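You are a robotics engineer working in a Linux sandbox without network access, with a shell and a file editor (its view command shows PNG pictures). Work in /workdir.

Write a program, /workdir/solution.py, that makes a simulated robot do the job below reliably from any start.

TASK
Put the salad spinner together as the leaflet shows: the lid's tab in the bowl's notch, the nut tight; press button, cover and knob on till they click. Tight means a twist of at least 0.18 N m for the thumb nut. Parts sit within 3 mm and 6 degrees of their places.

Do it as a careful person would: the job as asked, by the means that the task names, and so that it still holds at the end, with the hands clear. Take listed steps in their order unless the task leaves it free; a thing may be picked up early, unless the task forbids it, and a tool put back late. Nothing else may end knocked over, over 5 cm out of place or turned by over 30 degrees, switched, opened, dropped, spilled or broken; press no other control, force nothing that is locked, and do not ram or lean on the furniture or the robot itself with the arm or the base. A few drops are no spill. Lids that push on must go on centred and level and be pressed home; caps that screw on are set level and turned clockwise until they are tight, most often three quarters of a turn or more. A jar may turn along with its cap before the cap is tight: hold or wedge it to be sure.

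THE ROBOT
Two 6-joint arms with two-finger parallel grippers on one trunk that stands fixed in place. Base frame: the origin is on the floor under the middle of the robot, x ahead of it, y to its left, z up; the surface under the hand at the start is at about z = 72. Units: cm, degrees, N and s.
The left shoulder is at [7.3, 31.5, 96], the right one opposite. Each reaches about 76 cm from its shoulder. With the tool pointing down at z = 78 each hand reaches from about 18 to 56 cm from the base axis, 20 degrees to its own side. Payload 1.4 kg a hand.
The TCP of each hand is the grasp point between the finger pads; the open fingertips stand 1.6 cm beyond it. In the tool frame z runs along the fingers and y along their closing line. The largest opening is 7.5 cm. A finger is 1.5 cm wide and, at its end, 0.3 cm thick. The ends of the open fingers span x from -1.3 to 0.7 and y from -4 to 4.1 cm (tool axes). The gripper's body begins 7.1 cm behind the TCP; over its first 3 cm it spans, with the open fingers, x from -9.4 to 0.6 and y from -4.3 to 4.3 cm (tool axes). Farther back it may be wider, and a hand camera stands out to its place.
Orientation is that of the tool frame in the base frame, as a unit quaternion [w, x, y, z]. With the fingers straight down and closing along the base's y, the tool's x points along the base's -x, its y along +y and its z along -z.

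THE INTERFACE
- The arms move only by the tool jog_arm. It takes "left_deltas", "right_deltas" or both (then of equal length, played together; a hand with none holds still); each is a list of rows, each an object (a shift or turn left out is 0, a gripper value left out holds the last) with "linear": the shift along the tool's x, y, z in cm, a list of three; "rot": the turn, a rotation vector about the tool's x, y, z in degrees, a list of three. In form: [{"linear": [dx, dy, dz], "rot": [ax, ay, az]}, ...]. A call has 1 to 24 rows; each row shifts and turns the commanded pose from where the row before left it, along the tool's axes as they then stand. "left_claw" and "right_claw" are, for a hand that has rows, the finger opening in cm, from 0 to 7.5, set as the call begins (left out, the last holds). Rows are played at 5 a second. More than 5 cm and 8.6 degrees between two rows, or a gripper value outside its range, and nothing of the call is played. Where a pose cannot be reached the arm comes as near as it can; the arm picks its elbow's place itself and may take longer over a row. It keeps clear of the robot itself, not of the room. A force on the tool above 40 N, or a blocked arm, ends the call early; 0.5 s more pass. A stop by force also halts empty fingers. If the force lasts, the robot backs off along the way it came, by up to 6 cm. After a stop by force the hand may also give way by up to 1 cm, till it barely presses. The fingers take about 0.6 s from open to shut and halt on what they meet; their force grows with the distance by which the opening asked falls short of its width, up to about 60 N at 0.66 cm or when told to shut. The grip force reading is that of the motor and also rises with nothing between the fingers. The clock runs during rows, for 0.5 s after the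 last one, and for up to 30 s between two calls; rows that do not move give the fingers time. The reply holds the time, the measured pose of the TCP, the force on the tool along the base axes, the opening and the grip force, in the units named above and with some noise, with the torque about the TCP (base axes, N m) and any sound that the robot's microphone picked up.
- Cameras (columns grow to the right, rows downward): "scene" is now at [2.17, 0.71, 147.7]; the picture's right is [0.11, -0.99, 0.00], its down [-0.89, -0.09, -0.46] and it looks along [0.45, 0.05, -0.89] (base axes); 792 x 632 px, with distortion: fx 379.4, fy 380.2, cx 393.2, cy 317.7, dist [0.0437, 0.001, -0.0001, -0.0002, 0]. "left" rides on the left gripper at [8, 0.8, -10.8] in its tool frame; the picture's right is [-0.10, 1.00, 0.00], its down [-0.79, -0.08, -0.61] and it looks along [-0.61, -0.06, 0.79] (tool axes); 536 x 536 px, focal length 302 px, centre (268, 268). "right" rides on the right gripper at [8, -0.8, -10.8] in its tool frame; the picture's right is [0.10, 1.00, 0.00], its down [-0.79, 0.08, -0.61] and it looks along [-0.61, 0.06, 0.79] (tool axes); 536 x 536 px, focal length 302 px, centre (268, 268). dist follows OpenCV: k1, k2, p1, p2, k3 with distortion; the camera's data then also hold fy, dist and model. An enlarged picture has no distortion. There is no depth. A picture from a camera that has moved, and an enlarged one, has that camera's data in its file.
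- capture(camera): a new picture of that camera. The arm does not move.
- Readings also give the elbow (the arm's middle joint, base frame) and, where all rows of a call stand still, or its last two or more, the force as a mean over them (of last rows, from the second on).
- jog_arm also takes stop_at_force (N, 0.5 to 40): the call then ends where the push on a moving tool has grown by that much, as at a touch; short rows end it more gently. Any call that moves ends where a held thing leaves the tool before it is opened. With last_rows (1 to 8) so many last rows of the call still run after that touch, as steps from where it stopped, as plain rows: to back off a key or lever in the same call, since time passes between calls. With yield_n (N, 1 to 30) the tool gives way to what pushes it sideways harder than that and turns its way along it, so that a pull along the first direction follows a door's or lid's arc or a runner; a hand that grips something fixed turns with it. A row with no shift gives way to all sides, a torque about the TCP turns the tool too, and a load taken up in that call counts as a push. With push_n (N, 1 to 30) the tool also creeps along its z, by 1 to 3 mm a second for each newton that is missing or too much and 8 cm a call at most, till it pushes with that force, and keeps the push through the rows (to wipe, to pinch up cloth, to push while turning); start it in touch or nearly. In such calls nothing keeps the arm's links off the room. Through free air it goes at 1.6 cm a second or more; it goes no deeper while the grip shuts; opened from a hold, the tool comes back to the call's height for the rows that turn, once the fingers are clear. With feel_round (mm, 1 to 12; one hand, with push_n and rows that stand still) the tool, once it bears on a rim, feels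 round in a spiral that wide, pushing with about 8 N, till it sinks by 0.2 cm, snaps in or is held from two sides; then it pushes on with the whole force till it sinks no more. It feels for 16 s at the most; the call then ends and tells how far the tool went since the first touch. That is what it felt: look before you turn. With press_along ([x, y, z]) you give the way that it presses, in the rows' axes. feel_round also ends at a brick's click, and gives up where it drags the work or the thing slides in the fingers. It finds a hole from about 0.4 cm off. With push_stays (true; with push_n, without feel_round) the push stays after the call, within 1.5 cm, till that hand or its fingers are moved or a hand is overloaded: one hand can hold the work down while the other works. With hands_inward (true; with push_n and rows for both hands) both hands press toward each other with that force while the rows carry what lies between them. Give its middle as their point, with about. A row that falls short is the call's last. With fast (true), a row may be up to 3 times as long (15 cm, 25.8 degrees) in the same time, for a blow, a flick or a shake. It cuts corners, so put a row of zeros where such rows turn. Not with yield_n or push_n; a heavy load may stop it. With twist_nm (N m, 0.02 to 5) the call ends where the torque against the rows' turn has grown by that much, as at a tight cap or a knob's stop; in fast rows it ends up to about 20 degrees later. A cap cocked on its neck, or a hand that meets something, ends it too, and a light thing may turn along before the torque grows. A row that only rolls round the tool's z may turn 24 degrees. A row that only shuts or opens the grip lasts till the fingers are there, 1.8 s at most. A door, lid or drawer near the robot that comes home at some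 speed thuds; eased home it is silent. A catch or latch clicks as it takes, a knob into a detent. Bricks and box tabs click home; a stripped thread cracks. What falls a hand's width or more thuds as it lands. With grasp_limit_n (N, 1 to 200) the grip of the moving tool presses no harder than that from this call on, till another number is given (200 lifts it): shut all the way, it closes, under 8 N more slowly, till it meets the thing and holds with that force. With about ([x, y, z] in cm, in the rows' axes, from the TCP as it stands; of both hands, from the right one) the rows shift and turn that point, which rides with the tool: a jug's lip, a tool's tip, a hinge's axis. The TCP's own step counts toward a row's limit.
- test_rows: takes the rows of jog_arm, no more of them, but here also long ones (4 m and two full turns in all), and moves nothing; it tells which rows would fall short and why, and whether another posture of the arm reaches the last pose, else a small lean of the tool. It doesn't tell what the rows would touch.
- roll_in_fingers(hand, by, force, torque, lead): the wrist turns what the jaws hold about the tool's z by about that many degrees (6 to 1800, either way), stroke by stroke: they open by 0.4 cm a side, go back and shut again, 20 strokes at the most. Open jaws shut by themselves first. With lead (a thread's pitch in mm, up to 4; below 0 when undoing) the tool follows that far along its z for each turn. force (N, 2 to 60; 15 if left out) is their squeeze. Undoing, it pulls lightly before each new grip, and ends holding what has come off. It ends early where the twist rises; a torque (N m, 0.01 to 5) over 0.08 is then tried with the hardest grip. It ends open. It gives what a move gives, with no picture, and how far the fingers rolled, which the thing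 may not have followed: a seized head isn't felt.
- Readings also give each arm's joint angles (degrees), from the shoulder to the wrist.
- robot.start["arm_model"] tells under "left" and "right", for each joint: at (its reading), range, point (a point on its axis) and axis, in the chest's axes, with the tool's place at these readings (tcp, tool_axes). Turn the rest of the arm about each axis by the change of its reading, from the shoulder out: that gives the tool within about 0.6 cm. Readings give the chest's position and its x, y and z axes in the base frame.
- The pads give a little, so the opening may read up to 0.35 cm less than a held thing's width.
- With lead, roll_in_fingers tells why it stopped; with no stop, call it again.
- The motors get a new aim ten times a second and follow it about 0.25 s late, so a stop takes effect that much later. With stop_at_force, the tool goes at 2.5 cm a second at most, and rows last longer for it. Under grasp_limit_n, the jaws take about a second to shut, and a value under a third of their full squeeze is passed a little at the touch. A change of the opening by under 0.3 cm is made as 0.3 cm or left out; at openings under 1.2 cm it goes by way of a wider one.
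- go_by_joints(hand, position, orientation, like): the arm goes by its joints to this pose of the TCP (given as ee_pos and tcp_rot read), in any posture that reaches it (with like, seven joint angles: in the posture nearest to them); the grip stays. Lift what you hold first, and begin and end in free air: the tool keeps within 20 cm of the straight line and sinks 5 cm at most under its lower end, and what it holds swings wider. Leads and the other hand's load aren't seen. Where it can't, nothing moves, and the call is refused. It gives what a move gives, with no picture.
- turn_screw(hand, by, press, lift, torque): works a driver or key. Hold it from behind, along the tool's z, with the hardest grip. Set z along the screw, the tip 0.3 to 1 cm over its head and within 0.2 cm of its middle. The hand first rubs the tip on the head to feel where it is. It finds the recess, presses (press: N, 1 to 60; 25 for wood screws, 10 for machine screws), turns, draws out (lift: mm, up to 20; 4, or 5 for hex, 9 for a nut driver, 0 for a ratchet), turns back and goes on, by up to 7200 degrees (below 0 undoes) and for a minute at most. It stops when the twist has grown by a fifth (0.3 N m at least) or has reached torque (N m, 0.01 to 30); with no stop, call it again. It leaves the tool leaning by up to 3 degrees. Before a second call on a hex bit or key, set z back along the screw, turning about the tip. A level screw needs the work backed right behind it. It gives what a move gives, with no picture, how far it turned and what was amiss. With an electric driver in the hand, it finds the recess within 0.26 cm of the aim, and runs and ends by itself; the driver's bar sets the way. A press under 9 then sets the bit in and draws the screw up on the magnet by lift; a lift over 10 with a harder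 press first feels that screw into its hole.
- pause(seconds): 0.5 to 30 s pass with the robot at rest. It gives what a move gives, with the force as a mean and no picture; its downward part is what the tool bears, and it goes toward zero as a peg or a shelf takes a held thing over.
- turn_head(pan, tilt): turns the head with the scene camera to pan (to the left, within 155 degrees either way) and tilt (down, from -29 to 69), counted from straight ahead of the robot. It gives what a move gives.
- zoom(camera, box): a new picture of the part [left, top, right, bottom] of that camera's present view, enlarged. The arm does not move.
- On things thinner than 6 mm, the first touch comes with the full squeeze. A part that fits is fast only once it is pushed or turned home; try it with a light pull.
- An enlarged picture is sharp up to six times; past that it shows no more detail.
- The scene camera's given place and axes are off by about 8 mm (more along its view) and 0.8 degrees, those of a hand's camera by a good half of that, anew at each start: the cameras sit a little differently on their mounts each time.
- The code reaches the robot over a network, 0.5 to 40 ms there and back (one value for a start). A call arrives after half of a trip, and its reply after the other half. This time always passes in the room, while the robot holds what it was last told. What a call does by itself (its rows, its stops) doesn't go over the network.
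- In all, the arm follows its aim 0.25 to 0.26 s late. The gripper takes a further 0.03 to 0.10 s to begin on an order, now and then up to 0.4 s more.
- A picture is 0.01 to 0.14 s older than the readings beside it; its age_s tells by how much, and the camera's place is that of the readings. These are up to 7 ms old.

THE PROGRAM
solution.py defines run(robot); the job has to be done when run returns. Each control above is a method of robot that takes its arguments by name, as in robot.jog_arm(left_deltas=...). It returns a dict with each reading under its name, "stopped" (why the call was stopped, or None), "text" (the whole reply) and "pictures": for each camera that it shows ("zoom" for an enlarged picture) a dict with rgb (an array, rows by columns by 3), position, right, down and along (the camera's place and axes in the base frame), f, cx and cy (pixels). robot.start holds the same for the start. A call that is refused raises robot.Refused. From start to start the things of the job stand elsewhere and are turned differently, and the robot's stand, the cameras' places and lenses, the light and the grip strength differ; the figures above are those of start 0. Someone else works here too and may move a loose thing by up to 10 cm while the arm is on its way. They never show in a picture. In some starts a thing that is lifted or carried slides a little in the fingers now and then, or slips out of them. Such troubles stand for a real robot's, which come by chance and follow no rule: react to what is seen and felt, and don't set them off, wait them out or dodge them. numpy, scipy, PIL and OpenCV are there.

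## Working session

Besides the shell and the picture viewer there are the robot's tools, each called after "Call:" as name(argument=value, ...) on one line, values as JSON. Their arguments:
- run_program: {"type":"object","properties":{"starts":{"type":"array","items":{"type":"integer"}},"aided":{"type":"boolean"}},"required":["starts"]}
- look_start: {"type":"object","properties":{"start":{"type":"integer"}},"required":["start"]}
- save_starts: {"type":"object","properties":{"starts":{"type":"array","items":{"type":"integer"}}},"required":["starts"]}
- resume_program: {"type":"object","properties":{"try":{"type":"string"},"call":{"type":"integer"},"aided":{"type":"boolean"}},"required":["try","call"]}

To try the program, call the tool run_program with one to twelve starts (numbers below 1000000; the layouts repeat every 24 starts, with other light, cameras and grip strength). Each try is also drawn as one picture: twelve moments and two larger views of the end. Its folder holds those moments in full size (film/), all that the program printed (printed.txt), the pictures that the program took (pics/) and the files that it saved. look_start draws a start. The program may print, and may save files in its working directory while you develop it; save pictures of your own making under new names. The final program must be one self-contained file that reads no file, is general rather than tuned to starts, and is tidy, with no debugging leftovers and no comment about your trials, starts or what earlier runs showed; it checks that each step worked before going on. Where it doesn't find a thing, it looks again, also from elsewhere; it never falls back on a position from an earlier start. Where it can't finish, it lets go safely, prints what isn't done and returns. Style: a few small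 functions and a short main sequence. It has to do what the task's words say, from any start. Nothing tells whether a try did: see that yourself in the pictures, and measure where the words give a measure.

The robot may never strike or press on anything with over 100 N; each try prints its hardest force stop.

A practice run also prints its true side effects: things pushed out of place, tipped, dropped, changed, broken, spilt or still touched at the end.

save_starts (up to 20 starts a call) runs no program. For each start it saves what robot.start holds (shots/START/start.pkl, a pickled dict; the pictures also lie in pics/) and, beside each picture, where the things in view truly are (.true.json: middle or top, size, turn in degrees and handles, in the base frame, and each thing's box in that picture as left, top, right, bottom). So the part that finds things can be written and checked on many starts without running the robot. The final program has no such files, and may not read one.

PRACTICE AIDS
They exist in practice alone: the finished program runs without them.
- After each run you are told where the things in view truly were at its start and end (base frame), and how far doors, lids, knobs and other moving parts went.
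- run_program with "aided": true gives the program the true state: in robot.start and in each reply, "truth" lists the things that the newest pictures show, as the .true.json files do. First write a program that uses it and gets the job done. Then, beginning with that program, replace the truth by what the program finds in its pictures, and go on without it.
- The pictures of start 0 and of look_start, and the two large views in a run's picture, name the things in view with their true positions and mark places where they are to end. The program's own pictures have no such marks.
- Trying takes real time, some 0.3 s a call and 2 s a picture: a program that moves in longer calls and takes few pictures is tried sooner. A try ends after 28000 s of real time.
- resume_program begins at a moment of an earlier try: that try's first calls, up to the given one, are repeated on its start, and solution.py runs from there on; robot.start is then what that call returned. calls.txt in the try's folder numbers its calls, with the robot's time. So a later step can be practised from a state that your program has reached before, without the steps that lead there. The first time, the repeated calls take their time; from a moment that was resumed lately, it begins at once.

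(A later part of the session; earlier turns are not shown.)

```bash
cd /workdir && cat src/job.py
```

```text
# ---------------------------------------------------------------- the job

STAND = Shape(prism(oblong(50, 96), 74, 96, at=(-7, 0)))
FOUND = 0.68
# The reading of the torque includes up to 0.2 N m of the joints' friction.
TIGHT = 0.42
# Till the nut holds it down, the crank tips by its own weight.
TIPPED = [rise(0.67 * share) @ turn(y=17 * share) for share in (0, 0.5, 1)]
# Once pressed on, these count as pieces of the lid's shape.
ON_LID = ('button', 'cover')
CLICKING = ('button', 'cover', 'knob')
# Where to try next if a part does not go on: cm inward, cm aside, and the turn as a multiple of its play.
TRIALS = [(0, 0, 0), (0.06, 0, 0), (0.03, 0.04, 1), (0.03, -0.04, -1), (0.15, 0, 2), (-0.06, 0, -2), (0.06, 0.08, 0), (0.06, -0.08, 0),
          (0.25, 0, 3), (0, 0, -3)]
TABLE_CORNERS = (28, 64, TABLE), (28, -64, TABLE), (80, 0, TABLE)


class Failure(Exception):
    pass


def twin(part, T, like):
    """Of the poses that look the same as T, the one nearest to another."""
    spin = -yaw_of(inv(like) @ T)
    return T @ turn(z=part.period * round(spin / part.period) if part.period else spin)


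def astray(T, seat):
    """How far a pose is from a seat: across and up in cm, and its tilt."""
    offset = inv(seat) @ T
    return np.array([np.linalg.norm(offset[:2, 3]), abs(offset[2, 3]), tilt(offset)])


def grounded(view, part, T, floor):
    """A small part's distance is told better by the table under it than by its size."""
    ray = unit(apply(T, part.shape.middle) - view.eye)
    return T if part.big else pose(ray * (floor - apply(T, part.shape.points)[:, 2].min()) / ray[2]) @ T


class Job:
    def __init__(self, robot):
        self.robot, self.head, self.facing = robot, None, None
        self.arms = [Arm(robot, side) for side in SIDE]
        self.parts = make_parts()
        self.bowl, self.lid = self.parts['bowl'], self.parts['lid']
        self.bowl.placed = True
        dbg_begin(self)

    def others(self, part):
        return [other for other in self.parts.values() if other is not part and other.pose is not None]

    def blockers(self, part):
        """What may hide some of the part: not the clear bowl, nor what lies under it or has become a piece of the lid."""
        skipped = [self.bowl] + [other for other in self.others(part) if other.placed and (other.name in ON_LID or other.big and part.big and part.placed)]
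        near = [(other.shape, other.pose) for other in self.others(part) if other not in skipped and
                np.linalg.norm(other.pose[:2, 3] - part.pose[:2, 3]) < other.shape.radius + part.shape.radius + 6]
        return near + [arm.blocker() for arm in self.arms if not arm.parked]

    def top(self):
        """The uppermost big part of the spinner so far."""
        return [part for part in self.parts.values() if part.big and part.placed][-1]

    # ------------------------------------------------------------ getting to know the scene

    def floor(self, view, spot):
        """The height of what the view shows at a spot: the lid, or else the table."""
        if self.lid.placed:
            height = self.lid.pose[2, 3]
            if np.linalg.norm(view.at_height(view.project(spot)[0], height + 1)[:2] - self.lid.pose[:2, 3]) < 10:
                return height
        return TABLE + 0.4

    def viewpoints(self):
        """The scene camera, twice, and then the hand cameras over the table."""
        yield from (self.head, self.head)
        for arm in self.arms:
            for x, y, heading, lean in ((42, 22, -20, 0), (30, 36, 10, -20), (30, 10, -30, -20), (42, 40, 30, 0)):
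                self.travel(arm, hand_pose((x, y * SIDE[arm.side], 98), heading * SIDE[arm.side], lean))
                yield arm
            self.park(arm)

    def find(self, part, floors=None, doubt=(0.5, 15)):
        """Look for the part on the whole table."""
        for eye in self.viewpoints():
            wide = eye.look(TABLE_CORNERS, 0)
            for spot in blobs(wide, part, self.others(part))[:8]:
                view, floor = eye.look([spot], part.shape.radius + 4), self.floor(wide, spot)
                score, T = locate(view, part, spot, floors or (floor,), doubt)
                dbg('  find', part.name, spot, score, dbg_pose(T))
                dbg_view('find %s: %.2f' % (part.name, score), view, [(part.shape, T)])
                if score > FOUND:
                    part.pose = grounded(view, part, T, floor)
                    return eye is self.head or self.park(eye)
        raise Failure('the %s is nowhere to be seen' % part.name)

    def refind(self, part):
        """Look for the part where it was last seen, and else everywhere."""
        view = self.head.look([apply(part.pose, part.shape.middle)], part.shape.radius + 4)
        score, T = match(view, part, [part.pose], 2.0, (0.5, 8), self.blockers(part), False)
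        dbg('  refind', part.name, score, dbg_pose(T))
        dbg_view('refind %s: %.2f' % (part.name, score), view, [(part.shape, T)])
        floor = apply(part.pose, part.shape.points)[:, 2].min()
        if score > FOUND:
            part.pose = grounded(view, part, T, floor if floor > 77 else TABLE + 0.4)
        else:
            self.find(part)

    def survey(self):
        for arm in self.arms:
            self.park(arm)
        self.head = Head(self.robot)
        big = [self.parts[name] for name in ('basket', 'drive plate', 'lid')]
        for part in big:
            self.find(part, (71.5, 73, 74.5), (2, 10))
        eye, up = self.head.pose[:3, 3], unit(np.median([part.pose[:3, 2] for part in big], axis=0))
        level = pose(eye, rot(np.degrees(np.cross(up, UP)))) @ pose(-eye)
        level = rise(BOARD - np.median([(level @ part.pose)[2, 3] for part in big] - np.array([0, 1.02, 1.12]))) @ level
        for thing in big + [self.head]:
            thing.pose = level @ thing.pose
        self.find(self.bowl, (TABLE,), (0.15, 0.3))
        self.facing = yaw_of(self.bowl.pose)
        for part in sorted(self.parts.values(), key=lambda part: -part.shape.radius):
            if not part.big:
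                self.find(part)

    def calibrate(self, arm):
        """Find the hand camera's place from the fingers that it shows, and the arm's offsets from the bowl. Gives whether that went well."""
        arm.offsets, arm.doubt, before = np.zeros(9), arm.DOUBT, self.bowl.pose
        way = before[:2, 3] - [6, 30 * SIDE[arm.side]]
        heading, best, tips = np.degrees(np.arctan2(way[1], way[0])), 0, fingertips(7.5)
        for back, height, lean, swing in ((10, 22, 10, 0), (4, 20, 25, 15), (2, 18, 35, -15)):
            self.travel(arm, arm.within(hand_pose(before[:3, 3] + np.r_[-back * unit(way), height], heading + swing, lean), -35))
            view = arm.look(apply(arm.pose, tips.points), 1.5)
            score, T = search(view, tips, [arm.pose], 1.5, doubt=(0.5, 0.3))[0]
            dbg('  lens', score, twist(np.eye(4), inv(arm.pose) @ T))
            dbg_view('lens: %.2f' % score, view, [(tips, T)])
            if score > best:
                best, arm.lens = score, inv(T) @ arm.pose @ arm.lens
            view = arm.look(apply(self.bowl.pose, self.bowl.shape.points), 5)
            score, T = search(view, self.bowl.shape, [self.bowl.pose], 5, blockers=[arm.blocker()], doubt=(3, 8))[0]
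            score, T = polish(view, self.bowl.shape, T, [arm.blocker()], (2, 5))
            dbg('  bowl', score, dbg_pose(T))
            dbg_view('bowl: %.2f' % score, view, [(self.bowl.shape, T)], [arm.blocker()])
            if score > 0.5:
                arm.learn(T, self.bowl.pose)
        self.park(arm)
        self.track()
        return arm.offsets.any() and astray(self.bowl.pose, before)[0] < 0.5

    def track(self):
        """Follow the spinner if it has been shifted or turned."""
        top = self.top()
        for slack, sweep in ((1.0, 20), (12.0, 90)):
            guesses = [top.pose @ turn(z=a) for a in (range(-sweep, sweep + 1, 5) if top is self.lid else [0])]
            view = self.head.look(apply(top.pose, top.shape.points), slack + 1.5)
            doubt, blockers = (1, 1, 0.03, 0.3, 0.3, 4), self.blockers(top) if slack < 2 else ()
            score, T = match(view, top, guesses, slack, doubt, blockers, top is not self.lid)
            level = pose(view.at_height(view.project(T[:3, 3])[0], top.pose[2, 3])) @ turn(z=yaw_of(T))
            score, T = fit(view, top.shape, level, blockers, (6, 3, 1.8), doubt) if abs(T[2, 3] - top.pose[2, 3]) > 0.4 else (score, T)
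            dbg('  track', top.name, score, twist(top.pose, twin(top, T, top.pose)))
            dbg_view('track %s: %.2f' % (top.name, score), view, [(top.shape, T)], self.blockers(top))
            if score > 0.5:
                spin = wrap(yaw_of(inv(top.pose) @ T), top.period or 1)
                shift = pose([*T[:2, 3], 0]) @ turn(z=spin * (top is self.lid)) @ pose([*-top.pose[:2, 3], 0])
                for part in self.parts.values():
                    part.pose = shift @ part.pose if part.placed else part.pose
                if top is not self.lid:
                    top.pose = top.pose @ turn(z=spin)
                    self.bowl.pose = mark_turn(view, self.bowl.pose)
                    dbg('  mark', dbg_pose(self.bowl.pose))
                return self.parts['crank'].placed and self.track_crank(view, self.parts['crank'])

    def track_crank(self, view, crank):
        """The crank may turn along with the nut, and it rises as the nut comes down."""
        hub = self.parts['large gear'].pose @ pose(crank.seat)
        guesses = [hub @ turn(z=a) @ T for a in range(0, 360, 10) for T in TIPPED]
        score, T = match(view, crank, guesses, 0.5, (0.2, 5), self.blockers(crank))
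        dbg('  crank', score, dbg_pose(T), astray(T, hub))
        if score > 0.5:
            crank.pose = T if tilt(T) > 3 else hub @ turn(z=yaw_of(inv(hub) @ T))

    # ------------------------------------------------------------ moving about

    def travel(self, arm, target):
        """Up, in front of the leaflet, across and down."""
        points = hand_points(7.5)
        if arm.load:
            points = np.r_[points, np.pad(apply(arm.held, arm.load.shape.points), ((0, 0), (0, 1)))]
        top = max((apply(part.pose, part.shape.points)[:, 2].max() for part in self.others(arm.load)), default=90)

        def raised(T):
            return arm.within(rise(max(0, top + 3 - (apply(T, points[:, :3])[:, 2] - points[:, 3] / 2).min())) @ T, -52)

        def drawn(T):
            return pose([min(0, 67 - apply(T, points[:, :3])[:, 0].max()), 0, 0]) @ raised(T)

        ends = np.clip(arm.joints(np.array([drawn(arm.pose), drawn(target)])), LOW, HIGH)
        across = [drawn(arm.place(q)) for q in np.linspace(*ends, 2 + int(np.ptp(ends, axis=0).max() / 25))]
        near = np.linalg.norm((target - arm.pose)[:2, 3]) < 3
        arm.go(*([] if near else [raised(arm.pose), *across, raised(target)]), target)

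    def park(self, arm):
        arm.unpin()
        self.travel(arm, arm.place(np.array([50 * SIDE[arm.side], 0, 0, -10, 0, 0])))
        arm.parked = True

    def seats(self, part):
        """The poses in which the part may go on: gears in mesh, the crank pointing outward."""
        def spin(name):
            return yaw_of(inv(self.bowl.pose) @ self.parts[name].pose)

        spins = np.arange(0.0, 360, 30 if part.name == 'drive plate' else part.period or 15)
        if part.name == 'large gear':
            spins -= wrap(spin('small gear'), 30) / 2
        if part.name == 'crank':
            spins -= 90 * round(spin('large gear') / 90)
        return [self.parts[part.mate].pose @ pose(part.seat) @ turn(z=a) for a in spins]

    def seat(self, part, like):
        return min(self.seats(part), key=lambda T: abs(yaw_of(inv(like) @ T)))

    def spots(self, part):
        return free_spots(self.head.look(TABLE_CORNERS, 0), part, self.others(part))

    def planner(self, part, goals):
        obstacles = [(other.shape, other.pose, 0.5 if other.name in ('bowl', 'basket') else None) for other in self.others(part)]
        return Planner(self.arms, part, goals, obstacles + [(STAND, np.eye(4), None)], self.head.pose[:3, 3])

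    def plan(self, part):
        planner = self.planner(part, self.seats(part))
        move = planner.direct(part.pose)
        if not part.big and (not move or move.cost > 3):
            move = planner.detour(part.pose, self.spots(part), move.cost if move else planner.plenty + 25) or move
        if not move:
            raise Mishap('it is out of reach')
        dbg('  plan', part.name, move.arm.side, 'home' if move.home else 'to ' + dbg_pose(move.goal), 'cost', move.cost, 'q', move.arm.joints(part.pose @ move.grip), move.arm.joints(move.goal @ move.grip), 'grip', move.grip[:3, 3])
        return move

    # ------------------------------------------------------------ taking

    def sight(self, arm, part, slack):
        """Refine the pose of a part on the table with the hand camera."""
        view = arm.look(apply(part.pose, part.shape.points), slack + 0.5)
        blockers = self.blockers(part)
        score, T = match(view, part, [part.pose], slack, (slack / 2, 8), blockers)
        dbg('  sight', part.name, score, dbg_pose(T), twist(part.pose, twin(part, T, part.pose)))
        dbg_view('sight %s: %.2f' % (part.name, score), view, [(part.shape, T)], blockers)
        if score < 0.5:
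            raise Mishap('it is not where it was')
        before, part.pose = part.pose, twin(part, T, part.pose)
        if np.linalg.norm(twist(before, part.pose)[3:]) > 25:
            raise Mishap('it lies otherwise than it seemed')

    def take(self, part, move):
        arm = move.arm
        arm.grip(7.5)
        self.travel(arm, rise(6) @ part.pose @ move.grip)
        self.sight(arm, part, 2.5)
        arm.grip(move.width + 1.8)
        arm.go(rise(2.5) @ part.pose @ move.grip)
        self.sight(arm, part, 0.8)
        arm.settle(rise(2.0) @ part.pose @ move.grip, [0.2, 0.15, 0.5, 2, 2, 2], tries=3)
        arm.slide(rise(0.3) @ part.pose @ move.grip)
        self.sight(arm, part, 0.4)
        arm.settle(part.pose @ move.grip, [0.15, 0.12, 0.1, 2.5, 2.5, 2.5], tries=4)
        dbg('  at grip', arm.error(part.pose @ move.grip))
        arm.relax()
        arm.grip(0)
        dbg('  gripped', arm.opening, 'want', move.width, arm.error(part.pose @ move.grip))
        if not move.gripping():
            raise Mishap('the fingers missed it')
        arm.move, arm.load, arm.held, arm.clicked, move.start = move, part, inv(arm.pose) @ part.pose, False, part.pose
        (arm.go if move.start[2, 3] < 78 else arm.slide)(rise(4) @ arm.pose)
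        if not part.big:
            self.gauge(arm, arm.look(apply(arm.pose @ arm.held, part.shape.points), 1.1), True)

    def gauge(self, arm, view, wide):
        """Measure how the part sits in the fingers."""
        part = arm.load
        guess = part.pose = arm.pose @ arm.held
        blockers = self.blockers(part)
        score, T = fit(view, part.shape, guess, blockers, (6, 3, 1.5), (0.05, 2))
< truncated lines 285-357 >
...e.arm
        q = np.clip(arm.joints(move.goal @ turn(z=spin) @ inv(arm.held)), STEADY, HIGH)
        T = arm.place(arm.lifted(q, arm.held[:3, 3], height))
        return pose(move.goal[:3, 3] + rot([0, 0, q[0]]) @ [outward, aside, height] - apply(T, arm.held[:3, 3])) @ T

    def align(self, move, height, tolerance, inward, aside, spin):
        """Hold the part a little over the height, so that the shoulder's arc brings it down just inward of its place."""
        arm, point = move.arm, move.arm.held[:3, 3]
        # A hand that leans outward slides outward as it bears down, so it starts a little inward.
        lean = np.clip((arm.pose[:3, 2] @ arm.radial())[0] / 0.3, 0, 1)
        limits = np.array([max(tolerance, 0.08 * lean), tolerance, max(tolerance, 0.2), *[1.2 if arm.load.shape.radius > 4 else 2.5] * 2, np.clip(2 * arm.load.play, 0.6, 1.2) if arm.load.period else 8])
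        arm.slide(self.over(move, height + 0.55, spin=spin), point, free=False)
        slope = np.divide(*arm.jacobian(point)[[0, 2], 1])
        for step in range(10):
            self.watch(move)
            target = self.over(move, height + 0.35, 0.35 * slope - 0.04 * lean - inward, aside, spin)
            miss = arm.error(target, point)
            miss[0] -= slope * miss[2]
            dbg('  align', -miss)
            off = np.abs(miss) > 1.3 * limits
            # Only the jerky joints can take out a tilt, so the position must give way for that.
            leeway = 0.25 if step < 6 and off[3:5].any() else 0
            if not off.any() or not arm.nudge(target, np.maximum(limits, leeway), point):
                break
        if np.linalg.norm(miss[:2]) > tolerance + 0.6:
            raise Mishap('the hand cannot hold it over its place')
        return 0.35 - miss[2]

    def sink(self, move, height):
        """Lower the part to this height over its seat, if it goes easily."""
        arm, point = move.arm, move.arm.held[:3, 3]
        for _ in range(4):
            excess = -arm.error(self.over(move, height), point)[2]
            if excess > 0.1:
                arm.step(arm.lifted(arm.q, point, -min(excess + 0.1, 1)) - arm.q, free=False)
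        return self.watch(move)

    def enter(self, move, height, tolerance):
        """Sink the part well past the height where it meets its mate."""
        arm, past, shim = move.arm, max(height - 0.75, move.arm.load.drop), move.arm.shim
        for inward, aside, spin in TRIALS:
            gap = self.align(move, height, tolerance, inward, aside, spin * arm.load.play)
            arm.peck(gap, gap + min(0.4, height - past), arm.held[:3, 3])
            after = self.sink(move, past)
            if past + 0.2 <= after[2] < height - 0.3:
                after = self.sink(move, past)
            dbg('  PECK', arm.load.name, height, 'to', after)
            if after[2] < past + 0.2 and np.linalg.norm(after[:2]) < tolerance + 0.35:
                return True
            if abs(yaw_of(arm.shim @ inv(shim))) > 8:
                raise Mishap('it drags the spinner round')
        return False

    def put(self, part, move):
        arm = move.arm
        self.travel(arm, self.over(move, part.gates[0][0] + 1.5))
        self.watch(move, wide=True)
        arm.settle(self.over(move, part.gates[0][0] + 1.2), (0.3, 0.3, 0.4, 0.6, 0.6, 0.6), arm.held[:3, 3], 3)
        for height, tolerance in part.gates:
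            if not self.enter(move, height, tolerance):
                raise Mishap('it would not go on')
        after = self.sink(move, part.drop - 0.3)
        dbg('  down', after)
        dbg_checkpoint(self, 'down ' + part.name, move)
        if part.name in CLICKING:
            self.press(move)
        part.fast = arm.clicked or part.name == 'nut'
        self.let_go(arm, 0.4 if part.name == 'basket' else 1.0)
        if part.big:
            self.park(arm)
        if not self.inspect(part, arm, move.goal):
            raise Mishap('it does not sit right')

    def press(self, move):
        arm, rest = move.arm, move.arm.q
        for force in range(3, 31, 3):
            if arm.clicked:
                break
            arm.send(arm.bearing(rest, force, arm.held[:3, 3]))
            dbg('  press', force, DBG['moves'][-1]['ft_force'], DBG['moves'][-1]['moment'], 'dq', arm.q - rest)
        arm.send(arm.bearing(rest, 2, arm.held[:3, 3]))
        if not arm.clicked:
            raise Mishap('it did not click')

    def see_nut(self, arm, nut, view):
        """Find the nut on the axle, and take the hand's bearings from it. Gives how far it is over its seat."""
        score, T = match(view, nut, [nut.pose], 1.0, (0.5, 0.5), [arm.blocker()])
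        dbg('  nut', score, (T - nut.pose)[:3, 3], 'height', T[2, 3] - self.seats(nut)[0][2, 3] + THREAD)
        dbg_view('nut: %.2f' % score, view, [(nut.shape, T)], [arm.blocker()])
        if score < 0.5:
            raise Mishap('it is out of sight')
        nut.pose = pose([*nut.pose[:2, 3], T[2, 3]])
        arm.pin(pose(T[:3, 3]), nut.pose)
        return T[2, 3] - self.seats(nut)[0][2, 3] + THREAD

    def stroke(self, arm, helper, nut):
        """Turn the open hand back, grip the nut and turn it. Gives whether it got tight."""
        path = arm.arc(apply(nut.pose, 0.85 * UP))
        arm.go(*map(arm.place, path[:np.abs(path - arm.q)[:, 5].argmin() + 1:9][::-1]))
        self.see_nut(arm, nut, arm.look(apply(nut.pose, nut.shape.points), 1.5))
        path = arm.arc(apply(nut.pose, 0.85 * UP))
        arm.settle(arm.place(path[0]), (0.2, 0.12, 0.2, 3, 3, 3), TIP, 4)
        arm.relax()
        dbg('     at', len(path), arm.error(arm.place(path[0]), TIP)[:3], 'shim', apply(arm.shim, nut.pose[:3, 3]) - nut.pose[:3, 3])
        if np.abs(arm.error(arm.place(path[0]), TIP)[:3]).max() > 0.35:
            return False
        arm.grip(0, 200)
        tight = 2.2 < arm.opening < 2.62 and arm.screw(path, TIGHT, helper)
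        dbg_truth('nut', 'bowl', 'crank arm')
        arm.relax()
        arm.grip(4.2)
        return tight

    def hold_down(self, arm):
        """Bear on the lid with the shut fingers, clear of the button, so that the bowl stays where it is."""
        spot = self.lid.pose @ hand_pose((-7.2, -3.2, 0), 10, 55) @ pose(-TIP)
        arm.grip(0)
        self.travel(arm, rise(6) @ spot)
        self.register(arm, self.lid, True)
        arm.slide(rise(1.2) @ spot, TIP)
        arm.touch_down(rise(-1.5) @ spot)
        rest = arm.q
        dbg('  touched', arm.error(spot, TIP))
        for force in (5, 10, 15):
            arm.send(arm.bearing(rest, force, TIP))
            dbg('  hold', force, DBG['moves'][-1]['ft_force'], arm.error(spot, TIP))

    def tighten(self, nut):
        """Turn the nut till the twist stops it; at the next call, see that it is down. Gives whether it is."""
        helper, arm = self.arms
        if not nut.tight:
            self.hold_down(helper)
        path = arm.arc(apply(nut.pose, 3.5 * UP))
        arm.grip(4.2)
        self.travel(arm, arm.place(path[len(path) // 2]))
        self.register(arm, nut, True)
        height = self.see_nut(arm, nut, self.register(arm, nut, False))
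        if nut.tight:
            nut.tight = height < 0.15
            return nut.tight
        arm.slide(rise(-2.65) @ arm.pose, TIP)
        nut.tight = any(self.stroke(arm, helper, nut) for _ in range(40))
        return False

    def lay(self, part, arm, goal):
        """Set the held part down on the table."""
        self.travel(arm, rise(2.5) @ goal @ inv(arm.held))
        arm.touch_down(rise(-2.5) @ goal @ inv(arm.held))
        part.pose = arm.pose @ arm.held
        dbg('  laid', dbg_pose(part.pose), 'lowest', apply(part.pose, part.shape.points)[:, 2].min())
        self.let_go(arm, 1.2)

    def let_go(self, arm, spread):
        arm.relax()
        arm.grip(arm.opening + spread)
        arm.held = arm.load = None
        arm.slide(rise(2.5) @ arm.pose, free=False)

    def inspect(self, part, arm, seat):
        """Whether the part sits on its seat, as the scene camera shows a big one and the hand camera a small one."""
        part.pose = seat
        view = self.head.look(apply(seat, part.shape.points), 1.5) if part.big else self.register(arm, part, False)
        places, blockers = [seat @ T for T in (TIPPED if part.name == 'crank' else [turn()])], self.blockers(part)
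        score, T = match(view, part, places, 1.0, (0.5, 5), blockers, part.big)
        part.pose = min(places, key=lambda place: astray(T, place)[2])
        dbg('  INSPECT', part.name, score, dbg_pose(T), astray(T, part.pose), 'yaw', wrap(yaw_of(inv(seat) @ T), part.period or 1))
        dbg_view('inspect %s: %.2f' % (part.name, score), view, [(part.shape, T)], blockers)
        dbg_truth(part.name)
        part.placed = bool(score > 0.4 and np.all(astray(T, part.pose) < ((0.6, 0.15, 0.8) if part.big else (0.3, 0.25, 8))))
        if not part.placed:
            part.pose = T
        elif part.name in ('small gear', 'large gear'):
            part.pose = part.pose @ turn(z=wrap(yaw_of(inv(part.pose) @ T), part.period))
        return part.placed

    def recheck(self, part):
        """Whether a part that has come to lie at its seat is on after all."""
        seat, arm = self.seat(part, part.pose), self.arms[int(self.bowl.pose[1, 3] < 0)]
        if np.any(astray(part.pose, seat) > (1.2, 1.5, 25)) or part.name in CLICKING and not part.fast:
            return False
        if part.fast:
            part.pose, part.placed = seat, True
            return True
        if not part.big:
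            self.travel(arm, hand_pose(self.lid.pose[:3, 3] + (-2, 0, 10), -35 * SIDE[arm.side], 35))
            self.register(arm, part, True)
        return self.inspect(part, arm, seat)

    def clear(self, arm):
        """Put back what the hand still holds, and park it."""
        part, move = arm.load, arm.move
        if part:
            part.fast = arm.clicked or part.name == 'nut' and np.all(astray(arm.pose @ arm.held, move.goal) < (0.4, 0.3, 10))
        if part and move.gripping() and not part.fast:
            if astray(arm.pose @ arm.held, move.goal)[0] < 1.5:
                arm.slide(rise(4) @ arm.pose, free=False)
            arm.unpin()
            self.lay(part, arm, move.start if move.start[2, 3] < 78 else resting(part, turn(), *self.spots(part)[0][:2], BOARD))
        elif part or arm.shut:
            self.let_go(arm, 1.2)
        self.park(arm)

    def clear_hands(self):
        for arm in self.arms * 3:
            try:
                arm.parked or self.clear(arm)
            except Mishap as mishap:
                print('while clearing the hands:', mishap)
                dbg('  MISHAP clearing', str(mishap))

    def swivel(self, lid):
        """Turn the spinner by the lid's boss, if it has come far round or the hands would hardly reach the cover's seat. Gives whether it did."""
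        def effort(T):
            cover = self.parts['cover']
            return 0 if cover.placed else min(awkwardness(arm, T @ pose(cover.seat) @ cover.grips[0]).min() for arm in self.arms)

        goals = [(pose(lid.pose[:3, 3] - (back, 0, 0)) @ turn(z=self.facing + a), back / 2 + abs(a) / 25) for back in (0, 2, 4) for a in range(-15, 16, 5)]
        goal = min(goals, key=lambda item: effort(item[0]) + item[1])[0]
        needed = effort(lid.pose) > max(3.2, effort(goal) + 1) or abs(wrap(yaw_of(lid.pose) - self.facing)) > 22
        dbg('  swivel', needed, effort(lid.pose), effort(goal), dbg_pose(goal))
        move = needed and self.planner(lid, [goal]).direct(lid.pose)
        if not move:
            return False
        arm, way = move.arm, twist(lid.pose, goal)
        dbg('  swivel', arm.side, move.cost, move.grip[:3, 3], arm.joints(lid.pose @ move.grip))
        arm.grip(move.width + 1.8)
        self.travel(arm, rise(6) @ lid.pose @ move.grip)
        for height in (2.5, 0.3):
            self.register(arm, lid, True)
            arm.slide(rise(height) @ lid.pose @ move.grip)
        self.register(arm, lid, True)
        arm.settle(lid.pose @ move.grip, [0.15, 0.12, 0.15, 2.5, 2.5, 2.5], tries=4)
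        arm.relax()
        arm.grip(0)
        dbg('  gripped', arm.opening, 'want', move.width, arm.error(lid.pose @ move.grip))
        if move.gripping():
            path = arm.joints(np.array([nudged(arm.pose, way * share, lid.pose[:3, 3]) for share in np.linspace(0, 1, 9)]))
            for q in path[1:]:
                arm.send(arm.bearing(q, 3, TIP, path[-1] - path[0]))
                dbg('  slid', arm.q - q, DBG['moves'][-1]['ft_force'])
        self.let_go(arm, 1.2)
        return True

    def mount(self, part):
        """Move the part to its seat, or else to where it can be taken better. Gives whether it is on."""
        self.refind(part)
        if self.lid.placed and self.swivel(self.lid) or self.recheck(part):
            return part.placed
        self.clear_hands()
        move = self.plan(part)
        try:
            self.take(part, move)
            dbg_checkpoint(self, 'held ' + part.name, move)
            if move.home:
                self.put(part, move)
            else:
                self.lay(part, move.arm, move.goal)
        except Mishap:
            part.shun(move.grip)
            raise
        return part.placed

    def persist(self, step, thing):
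        """Repeat a step till it is done, with the hands cleared after each go."""
        for _ in range(10):
            done = False
            try:
                self.track()
                done = step(thing)
            except Mishap as mishap:
                print('%s: %s; trying again' % (thing.name, mishap))
                dbg('  MISHAP', thing.name, str(mishap))
            self.clear_hands()
            if done:
                return
        raise Failure('no way was found to %s the %s' % (step.__name__, thing.name))

    def assemble(self):
        for part in self.parts.values():
            if not part.placed:
                self.persist(self.mount, part)
                dbg_checkpoint(self, part.name)
            if part.name in ON_LID:
                self.lid.shape = Shape(*self.lid.shape.lofts, *[piece + part.seat for piece in part.shape.lofts])
            if part.name == 'nut' and not part.tight:
                self.persist(self.tighten, part)
                dbg_checkpoint(self, 'tight')

    def report(self):
        left = [part.name for part in self.parts.values() if not part.placed] + ['tightening the nut'] * (not self.parts['nut'].tight)
        print('Not done: ' + ', '.join(left) if left else 'The spinner is together.')


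def run(robot):
    job = Job(robot)
    try:
        job.survey()
        for arm in job.arms:
            job.persist(job.calibrate, arm)
        dbg_checkpoint(job, 'survey')
        job.assemble()
    except (Failure, Mishap, robot.Refused) as trouble:
        print('Stopped:', trouble)
        dbg('  STOPPED', str(trouble))
        job.clear_hands()
    job.report()
```

```bash
cd /workdir && sed -n 276,362p src/job.py
```

```text
        if not part.big:
            self.gauge(arm, arm.look(apply(arm.pose @ arm.held, part.shape.points), 1.1), True)

    def gauge(self, arm, view, wide):
        """Measure how the part sits in the fingers."""
        part = arm.load
        guess = part.pose = arm.pose @ arm.held
        blockers = self.blockers(part)
        score, T = fit(view, part.shape, guess, blockers, (6, 3, 1.5), (0.05, 2))
        if wide or score < 0.85 * arm.clarity:
            guesses = [guess @ turn(z=a) for a in (range(-12, 13, 6) if part.period else [0])]
            score, T = max((score, T), match(view, part, guesses, 0.8, (0.4, 8), blockers, False), key=first)
            arm.clarity = score if wide else max(score, 0.93 * arm.clarity)
        dbg('  held', score, twist(guess, twin(part, T, guess)), 'opening', arm.opening)
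        dbg_view('load %s: %.2f' % (part.name, score), view, [(part.shape, T)], blockers, only=wide or score < 0.45)
        if score < 0.45:
            raise Mishap('it has slipped')
        part.pose = twin(part, T, guess)
        arm.held = inv(arm.pose) @ part.pose

    # ------------------------------------------------------------ placing

    def watch_big(self, arm, wide):
        """Measure a big part in the hand with the scene camera."""
        part, guess = arm.load, arm.pose @ arm.held
        view, blockers = self.head.look(apply(guess, part.shape.points), 1.5), [arm.blocker(0.5)]
        score, T = fit(view, part.shape, guess, blockers, (20, 12, 6, 3, 1.8), (0.5, 2))
        if wide or score < 0.85 * arm.clarity:
            score, T = max((score, T), match(view, part, [guess], 2.5, (1.0, 6), blockers, False), key=first)
            arm.clarity = score
        T = twin(part, T, guess)
        dbg('  watch', part.name, score, dbg_pose(T), twist(guess, T))
        dbg_view('watch %s: %.2f' % (part.name, score), view, [(part.shape, T)], blockers)
        if score < 0.4:
            raise Mishap('it has slipped')
        arm.pin(pose(guess[:3, 3]), pose(T[:3, 3]))
        arm.held = inv(arm.pose) @ T

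    def register(self, arm, part, wide, again=True):
        """Measure the hand against the lid, or close to the knob against the crank, in a picture of the part. Gives that picture."""
        mark = self.parts['crank'] if part.name == 'knob' and not wide else self.lid
        view = arm.look(apply(part.pose, part.shape.points), 20 if wide else 3.5 if mark is self.lid else 5)
        shape, blockers = mark.shape, self.blockers(mark)
        score, T = fit(view, shape, mark.pose, blockers, (12, 6, 3, 1.5), (0.5, 2) if wide else (0.2, 0.25))
        if wide or score < 0.5:
            guesses = [mark.pose @ turn(z=a) for a in ((0, -8, 8) if wide else (0,))]
            score, T = max([(score, T)] + search(view, shape, guesses, 2.5, None, blockers, doubt=(1, 3)), key=first)
            score, T = polish(view, shape, T, blockers, (0.5, 2))
        dbg('  lid', score, twist(mark.pose, T))
        if score < 0.48 and again and not wide:
            self.register(arm, part, True)
            return self.register(arm, part, False, False)
        if score < 0.4:
            dbg_view('lost lid: %.2f' % score, view, [(shape, T)], blockers)
            raise Mishap('the %s is out of sight' % mark.name)
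        arm.pin(T, mark.pose)
        return view.moved(mark.pose @ inv(T))

    def watch_small(self, arm, wide):
        """Measure the hand against the lid, and the part in the hand, in one picture."""
        part, mate = arm.load, self.parts[arm.load.mate]
        part.pose = arm.pose @ arm.held
        view = self.register(arm, part, wide)
        if not wide:
            self.gauge(arm, view, False)
        if wide and mate.name == 'crank':
            score, T = fit(view, mate.shape, mate.pose, self.blockers(mate), (12, 6, 3, 1.5), (0.2, 3))
            dbg('  mate', score, twist(mate.pose, T))
            mate.pose = T if score > 0.45 else mate.pose
        dbg_view('held %s' % part.name, view, [(part.shape, arm.pose @ arm.held)] + self.blockers(part)[:-1], [arm.blocker()])

    def watch(self, move, wide=False):
        """Where the held part is from its seat, in the arm's axes."""
        arm = move.arm
        (self.watch_big if arm.load.big else self.watch_small)(arm, wide)
        arm.load.pose = arm.pose @ arm.held
        move.goal = self.seat(arm.load, move.goal)
        return -arm.error(move.goal @ inv(arm.held), arm.held[:3, 3])

    def over(self, move, height, outward=0.0, aside=0.0, spin=0.0):
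        """The tool pose that holds the part over its seat, with the elbow as it will be at the seat."""
        arm = move.arm
        q = np.clip(arm.joints(move.goal @ turn(z=spin) @ inv(arm.held)), STEADY, HIGH)
        T = arm.place(arm.lifted(q, arm.held[:3, 3], height))
        return pose(move.goal[:3, 3] + rot([0, 0, q[0]]) @ [outward, aside, height] - apply(T, arm.held[:3, 3])) @ T

    def align(self, move, height, tolerance, inward, aside, spin):
```

```bash
cd /workdir && cat src/arm.py
```

```text
# ---------------------------------------------------------------- cameras and arms

class Mishap(Exception):
    """A step went wrong and may be tried again."""


class Camera:
    def __init__(self, robot, name, picture):
        self.robot, self.name = robot, name
        self.f, self.centre = picture['f'], np.array([picture['cx'], picture['cy']])
        self.size = np.array(picture['rgb'].shape[1::-1])

    def look(self, place, points, margin):
        """The view from this pose, enlarged on the points with a margin in cm."""
        points = np.reshape(apply(inv(place), points), (-1, 3))
        depth = np.maximum(points[:, 2:], 3)
        uv, pad = points[:, :2] / depth * self.f + self.centre, margin * self.f / depth
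        low, high = np.clip((uv - pad).min(0), 0, self.size), np.clip((uv + pad).max(0), 0, self.size)
        half = self.size * np.clip(((high - low) / self.size).max(), 1 / 6, 0.99) / 2
        middle = np.clip((low + high) / 2, half, self.size - half)
        box = [int(round(v)) for v in np.r_[middle - half, middle + half]]
        return View(self.robot.zoom(camera=self.name, box=box)['pictures']['zoom'], place)


class Head:
    """The scene camera, turned to the table once and for all. Its frame, made level, is the world's."""

    def __init__(self, robot):
        robot.turn_head(pan=0, tilt=57)
        picture = robot.capture(camera='scene')['pictures']['scene']
        self.camera, self.pose = Camera(robot, 'scene', picture), camera_pose(picture)

    def look(self, points, margin):
        return self.camera.look(self.pose, points, margin)


class Arm:
    """One arm. It learns how its joints' readings are off, and by how much friction leaves them behind their aims."""
    JERK = np.array([0.25, 0.15, 0.3, 0.15, 0.12, 0.12])
    DOUBT = np.diag(np.square([1.5, 1.0, 1.5, 3.0, 2.5, 2.0, 1.5, 1.5, 0.6]))
    STIFFNESS = np.array([80.0, 80.0, 80.0, 10.0, 10.0, 10.0])
    SUBSETS = [np.array([(k >> j) & 1 for j in range(6)], bool) for k in range(1, 64)]

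    def __init__(self, robot, side):
        self.robot, self.side, self.name = robot, side, side + ' arm'
        self.camera = Camera(robot, side, robot.start['pictures'][side])
        self.offsets, self.doubt, self.shim, self.learnt = np.zeros(9), self.DOUBT, np.eye(4), np.zeros((2, 6))
        self.move, self.load, self.held, self.clarity, self.clicked = None, None, None, 0.0, False
        self.shut = self.parked = False
        self.read(robot.start)
        self.aim = self.pose
        self.lens = inv(self.pose) @ camera_pose(robot.start['pictures'][side])

    # ------------------------------------------------------------ where it is

    def place(self, q):
        return self.shim @ pose(self.offsets[6:]) @ forward(self.side, q + self.offsets[:6])

    def joints(self, T):
        return inverse(self.side, pose(-self.offsets[6:]) @ inv(self.shim) @ T) - self.offsets[:6]

    def within(self, T, elbow):
        """The pose, drawn in toward the shoulder till the elbow is bent this far."""
        inward = unit(np.r_[[6, 30 * SIDE[self.side]] - T[:2, 3], 0])
        poses = np.array([pose(way * inward) @ T for way in np.arange(0, 20, 0.5)])
        return poses[np.argmax(self.joints(poses)[:, 2] >= elbow)]

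    def radial(self):
        """Turns the arm's axes (outward, sideways, up) into those of the base."""
        return rot([0, 0, self.q[0]])

    def jacobian(self, point=(0, 0, 0), q=None):
        """Shift of a tool point, and turn, per degree of each joint, in the arm's axes."""
        q = self.q if q is None else q
        slopes = np.array([twist(self.place(q), self.place(q + 0.1 * e), point) * 10 for e in np.eye(6)])
        return (slopes.reshape(6, 2, 3) @ rot([0, 0, q[0]])).reshape(6, 6).T

    def error(self, target, point=(0, 0, 0)):
        """The way to the target for a tool point, in the arm's axes."""
        return (twist(self.pose, target, point).reshape(2, 3) @ self.radial()).ravel()

    def read(self, reply):
        """The joint angles are rounded; the reading of the tool's position refines them."""
        a, s = reply[self.side + '_joint angles'], SIDE[self.side]
        q = np.array([-s * a[0], a[1], a[3] - 90, a[4] - 90, s * (a[5] - 90), s * a[6]])
        p = forward(self.side, q)[:3, 3]
        J = np.array([forward(self.side, q + 0.1 * e)[:3, 3] - p for e in np.eye(6)]).T * 10
        self.q = q + J.T @ np.linalg.solve(J @ J.T + 0.1 * np.eye(3), reply[self.side + '_ee_pos'] - p)
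        self.pose = self.place(self.q)
        self.opening, self.torque = reply[self.side + '_grip_width'], reply[self.side + '_moment'][2]
        self.clicked |= 'snap' in reply.get('heard', '')

    def learn(self, seen, known):
        """Correct the offsets from a thing of known pose as the hand camera shows it; its turn about the upright is left out."""
        relative = inv(self.pose) @ seen
        self.unpin()
        seen = self.pose @ relative
        J = np.c_[np.kron(np.eye(2), self.radial()) @ self.jacobian(relative[:3, 3]), np.eye(6)[:, :3]][:5]
        error = np.r_[known[:3, 3] - seen[:3, 3], np.degrees(np.cross(seen[:3, 2], known[:3, 2]))[:2]]
        self.doubt = self.doubt + np.diag(np.square([0.15] * 6 + [0.05] * 3))
        gain = self.doubt @ J.T @ np.linalg.inv(J @ self.doubt @ J.T + np.diag(np.square([0.1, 0.1, 0.1, 0.2, 0.2])))
        self.offsets += gain @ error
        self.doubt -= gain @ J @ self.doubt
        self.pose = self.place(self.q)
        self.pin(self.pose @ relative, known @ turn(z=yaw_of(inv(known) @ self.pose @ relative)))
        dbg('   learn', self.side, 'error', error, 'offsets', self.offsets)

    def pin(self, seen, known):
        """Shift the arm's idea of its pose so that, hereabouts, what it sees agrees with what is known."""
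        self.shim = known @ inv(seen) @ self.shim
        self.pose = self.place(self.q)

    def unpin(self):
        self.pin(self.shim, np.eye(4))

    def look(self, points, margin):
        return self.camera.look(self.pose @ self.lens, points, margin)

    def blocker(self, margin=0.08):
        return Hand(self.opening, margin), self.pose

    # ------------------------------------------------------------ orders to the motors

    def finish(self, reply):
        self.read(reply)
        self.parked = False
        dbg_reply(self, reply)
        if reply['stopped']:
            self.aim = forward(self.side, self.q)
            raise Mishap('the %s %s' % (self.name, reply['stopped']))

    def send(self, q):
        """Aim the joints at these angles in one hop."""
        q, s = np.clip(q, LOW, HIGH), SIDE[self.side]
        T = forward(self.side, q)
        try:
            reply = self.robot.go_by_joints(hand=self.side, position=T[:3, 3].tolist(),
                                            orientation=np.roll(Rotation.from_matrix(T[:3, :3]).as_quat(), 1).tolist(),
                                            like=np.array([-s * q[0], q[1], 0, q[2] + 90, q[3] + 90, s * q[4] + 90, s * q[5]]).tolist())
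        except self.robot.Refused:
            dbg('   REFUSED', q)
            return self.play([q])
        self.aim = T
        self.finish(reply)

    def play(self, aims, **stops):
        """Pass smoothly through the joint aims."""
        rows = []
        for q in aims:
            T = forward(self.side, q)
            step = inv(self.aim) @ T
            shift, spin = step[:3, 3], rotvec(step)
            n = int(max(np.linalg.norm(shift) / 4.5, np.linalg.norm(spin) / 8)) + 1
            rows += [{'linear': (rot(-spin * k / n) @ shift / n).tolist(), 'rot': (spin / n).tolist()} for k in range(n)]
            self.aim = T
        for k in range(0, len(rows), 24):
            self.finish(self.robot.jog_arm(**{self.side + '_deltas': rows[k:k + 24]}, **stops))

    def grip(self, opening, force=40):
        orders = {self.side + '_deltas': [{'linear': [0, 0, 0]}] * (4 if opening else 7), self.side + '_claw': float(min(opening, 7.5))}
        self.shut = not opening
        self.finish(self.robot.jog_arm(grasp_limit_n=force, **orders))

    # ------------------------------------------------------------ moving against friction

    def lags(self, q=None):
        """How far rising and falling joints stay behind their aims."""
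        shoulder = max((self.q if q is None else q)[1], 0)
        return self.learnt + [[0.3, 0.55 + 0.02 * shoulder, 0.85, 1.1, 0.9, 0.8], [-0.3, -0.95 - 0.027 * shoulder, -1.15, -1.15, -0.9, -0.8]]

    def lead(self, motion, q=None):
        """The lag to expect in joints that move by this much; a joint at rest is aimed at mid-play."""
        rising, falling = self.lags(q)
        return (rising + falling) / 2 + np.clip(motion / 0.03, -1, 1) * (rising - falling) / 2

    def note_lag(self, aim, motion, went):
        """Learn from where the joints came to rest: one that did not stir needs more."""
        stuck = went * np.sign(motion) < 0.04
        for way, known, learnt in zip((1, -1), self.lags(), self.learnt):
            excess = aim - self.q - known
            learnt += np.where(stuck, way * np.clip(way * excess + 0.06, 0.06, 0.3), np.clip(0.5 * excess, -0.6, 0.6)) * (way * motion > 0.02)
        self.learnt = np.clip(self.learnt, -1.5, 1.5)

    def relax(self):
        self.send(self.q + self.lead(np.zeros(6)))

    def step(self, motion, free=True):
        """Move the joints by a little. Their lag is learnt only in free air."""
        before, aim = self.q, self.q + motion + self.lead(motion)
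        self.send(aim)
        if free:
            self.note_lag(aim, motion, self.q - before)
        dbg('      step', motion, 'went', self.q - before, 'lag', aim - self.q, level=2)

    def nudge(self, target, tolerance, point=(0, 0, 0), free=True):
        """One step toward the target by the steadiest joints that will do, with the elbow kept bent. Gives whether any was worth while."""
        error, J = self.error(target, point) / tolerance, self.jacobian(point) / np.reshape(tolerance, (6, 1))
        choices = []
        for use in self.SUBSETS:
            motion = np.zeros(6)
            motion[use] = np.linalg.solve(J[:, use].T @ J[:, use] + 0.02 * np.eye(use.sum()), J[:, use].T @ error)
            if not use[2] or self.q[2] + motion[2] > min(self.q[2], -58):
                choices.append((np.sum((J @ motion - error) ** 2) + np.sum((J * self.JERK * use) ** 2), motion))
        cost, motion = min(choices, key=first)
        if cost < error @ error - 0.3:
            self.step(motion, free)
        return cost < error @ error - 0.3

    def settle(self, target, tolerance, point=(0, 0, 0), tries=6):
        """Bring a tool point within the tolerance (arm's axes) of the target."""
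        for _ in range(tries):
            if np.any(np.abs(self.error(target, point)) > tolerance):
                self.nudge(target, tolerance, point)

    def slide(self, target, point=(0, 0, 0), free=True):
        """To the target along a straight line, piece by piece."""
        start, way = self.pose, twist(self.pose, target, point)
        n = int(np.linalg.norm(way[:3]) / 1.5) + 1
        for k in range(1, n + 1):
            self.nudge(nudged(start, way * k / n, apply(start, point)), (0.1, 0.1, 0.2, 1.5, 1.5, 1.5), point, free)

    def touch_down(self, target):
        """Straight down toward the target, till something bears the load."""
        reach = 0.6
        while reach < 1.3 and self.pose[2, 3] > target[2, 3]:
            height = self.pose[2, 3]
            self.nudge(rise(height - reach - target[2, 3]) @ target, (0.2, 0.2, 0.1, 2, 2, 2), free=False)
            reach = 0.6 if height - self.pose[2, 3] > 0.25 else reach + 0.4

    def lifted(self, q, point, height, outward=0.0):
        """The joint angles that raise a tool point by the shoulder and the wrist's pitch alone."""
        goal = apply(self.place(q), point) + rot([0, 0, q[0]]) @ [outward, 0, height]
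        for _ in range(3):
            way = (goal - apply(self.place(q), point)) @ rot([0, 0, q[0]])
            q = q + np.eye(6)[:, [1, 3]] @ np.linalg.solve(self.jacobian(point, q)[np.ix_([0, 2], [1, 3])], way[[0, 2]])
        return q

    def peck(self, gap, depth, point, sweep=True):
        """Down by the shoulder alone, whose arc is sure. If held up past the gap, sweep outward."""
        start, aim = apply(self.pose, point)[2], self.q + self.lead(np.eye(6)[1])
        rising, falling = self.lags()
        aim[1] += 0.5 * gap
        for _ in range(7):
            aim[1] += 0.3
            self.send(aim)
            sunk = start - apply(self.pose, point)[2]
            dbg('      peck', sunk, 'lag', aim - self.q, level=2)
            if sunk > depth:
                break
            if sweep and sunk > gap - 0.15 and aim[1] - self.q[1] > rising[1] + 0.45:
                aim[3] = min(aim[3], self.q[3] + falling[3]) - 0.25

    def bearing(self, q, force, point, motion=None):
        """The aim so far past these joint angles that a tool point bears down with the force."""
        torques = -self.jacobian(point, q)[2] * np.degrees(0.01) * force
        lead = self.lead(torques * [0, 1, 1, 1, 0, 0] if motion is None else motion, q)
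        return q + lead + np.degrees(torques / self.STIFFNESS)

    def screw(self, path, torque, helper):
        """Follow the path, bearing down lightly: smoothly till the twist grows, then step by step. Gives whether it reached the torque.

        A stop slackens both arms, so the helping one gets its aim anew."""
        aims = [self.bearing(q, 6, TIP, motion / 10) for q, motion in zip(path, np.gradient(path, axis=0))]
        self.send(aims[0])
        try:
            self.play(aims[1:], twist_nm=0.15)
        except Mishap:
            helper.send(inverse(helper.side, helper.aim))
            for aim in aims[np.abs(path - self.q)[:, 5].argmin():]:
                self.send(aim)
                dbg('     turn', self.q[5], self.opening, 'M', self.torque)
                if self.torque > torque:
                    break
        return self.torque > torque

    def arc(self, centre):
        """The joint angles that take the leaning hand clockwise about its fingertips, in small even steps, on its own side."""
        path = self.joints(np.array([hand_pose(centre, heading, 45) @ pose(-TIP) for heading in np.arange(90, -12, -0.5)]))
        path = path[((path > STEADY + 10) & (path < HIGH - 10)).all(1)]
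        if len(path) < 40:
            raise Mishap('it is out of reach')
        length = np.cumsum(np.abs(np.diff(path, axis=0, prepend=path[:1]) / [4, 4, 2.4, 4, 4, 4]).max(1))
        return path[np.unique(length.astype(int), return_index=True)[1]]

    def go(self, *targets):
        """Through the poses in turn, by joint steps of some 3 cm."""
        q, aims, motion = self.q, [], np.zeros(6)
        short = twist(self.place(np.clip(self.joints(targets[-1]), LOW, HIGH)), targets[-1])
        if np.linalg.norm(short[:3]) > 4 or np.linalg.norm(short[3:]) > 20:
            raise Mishap('the %s cannot reach there' % self.name)
        for T in targets:
            goal = np.clip(self.joints(T), LOW, HIGH)
            way = twist(self.place(q), self.place(goal))
            length = max(np.linalg.norm(way[:3]), np.linalg.norm(way[3:]) / 2.2)
            if length > 0.05:
                n, motion = int(length / 3) + 2, goal - q
                shares = (1 - np.cos(np.arange(1, n + 1) * np.pi / n)) / 4 + np.arange(1, n + 1) / n / 2
                aims += [q + motion * share + self.lead(motion, q + motion * share) for share in shares]
                q = goal
        if aims:
            self.play(aims[:-1])
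            self.send(aims[-1])
            self.learnt = self.learnt * 0.5
            motion = motion * (np.abs(motion) > 1.5)
            self.note_lag(aims[-1], motion, motion)
```

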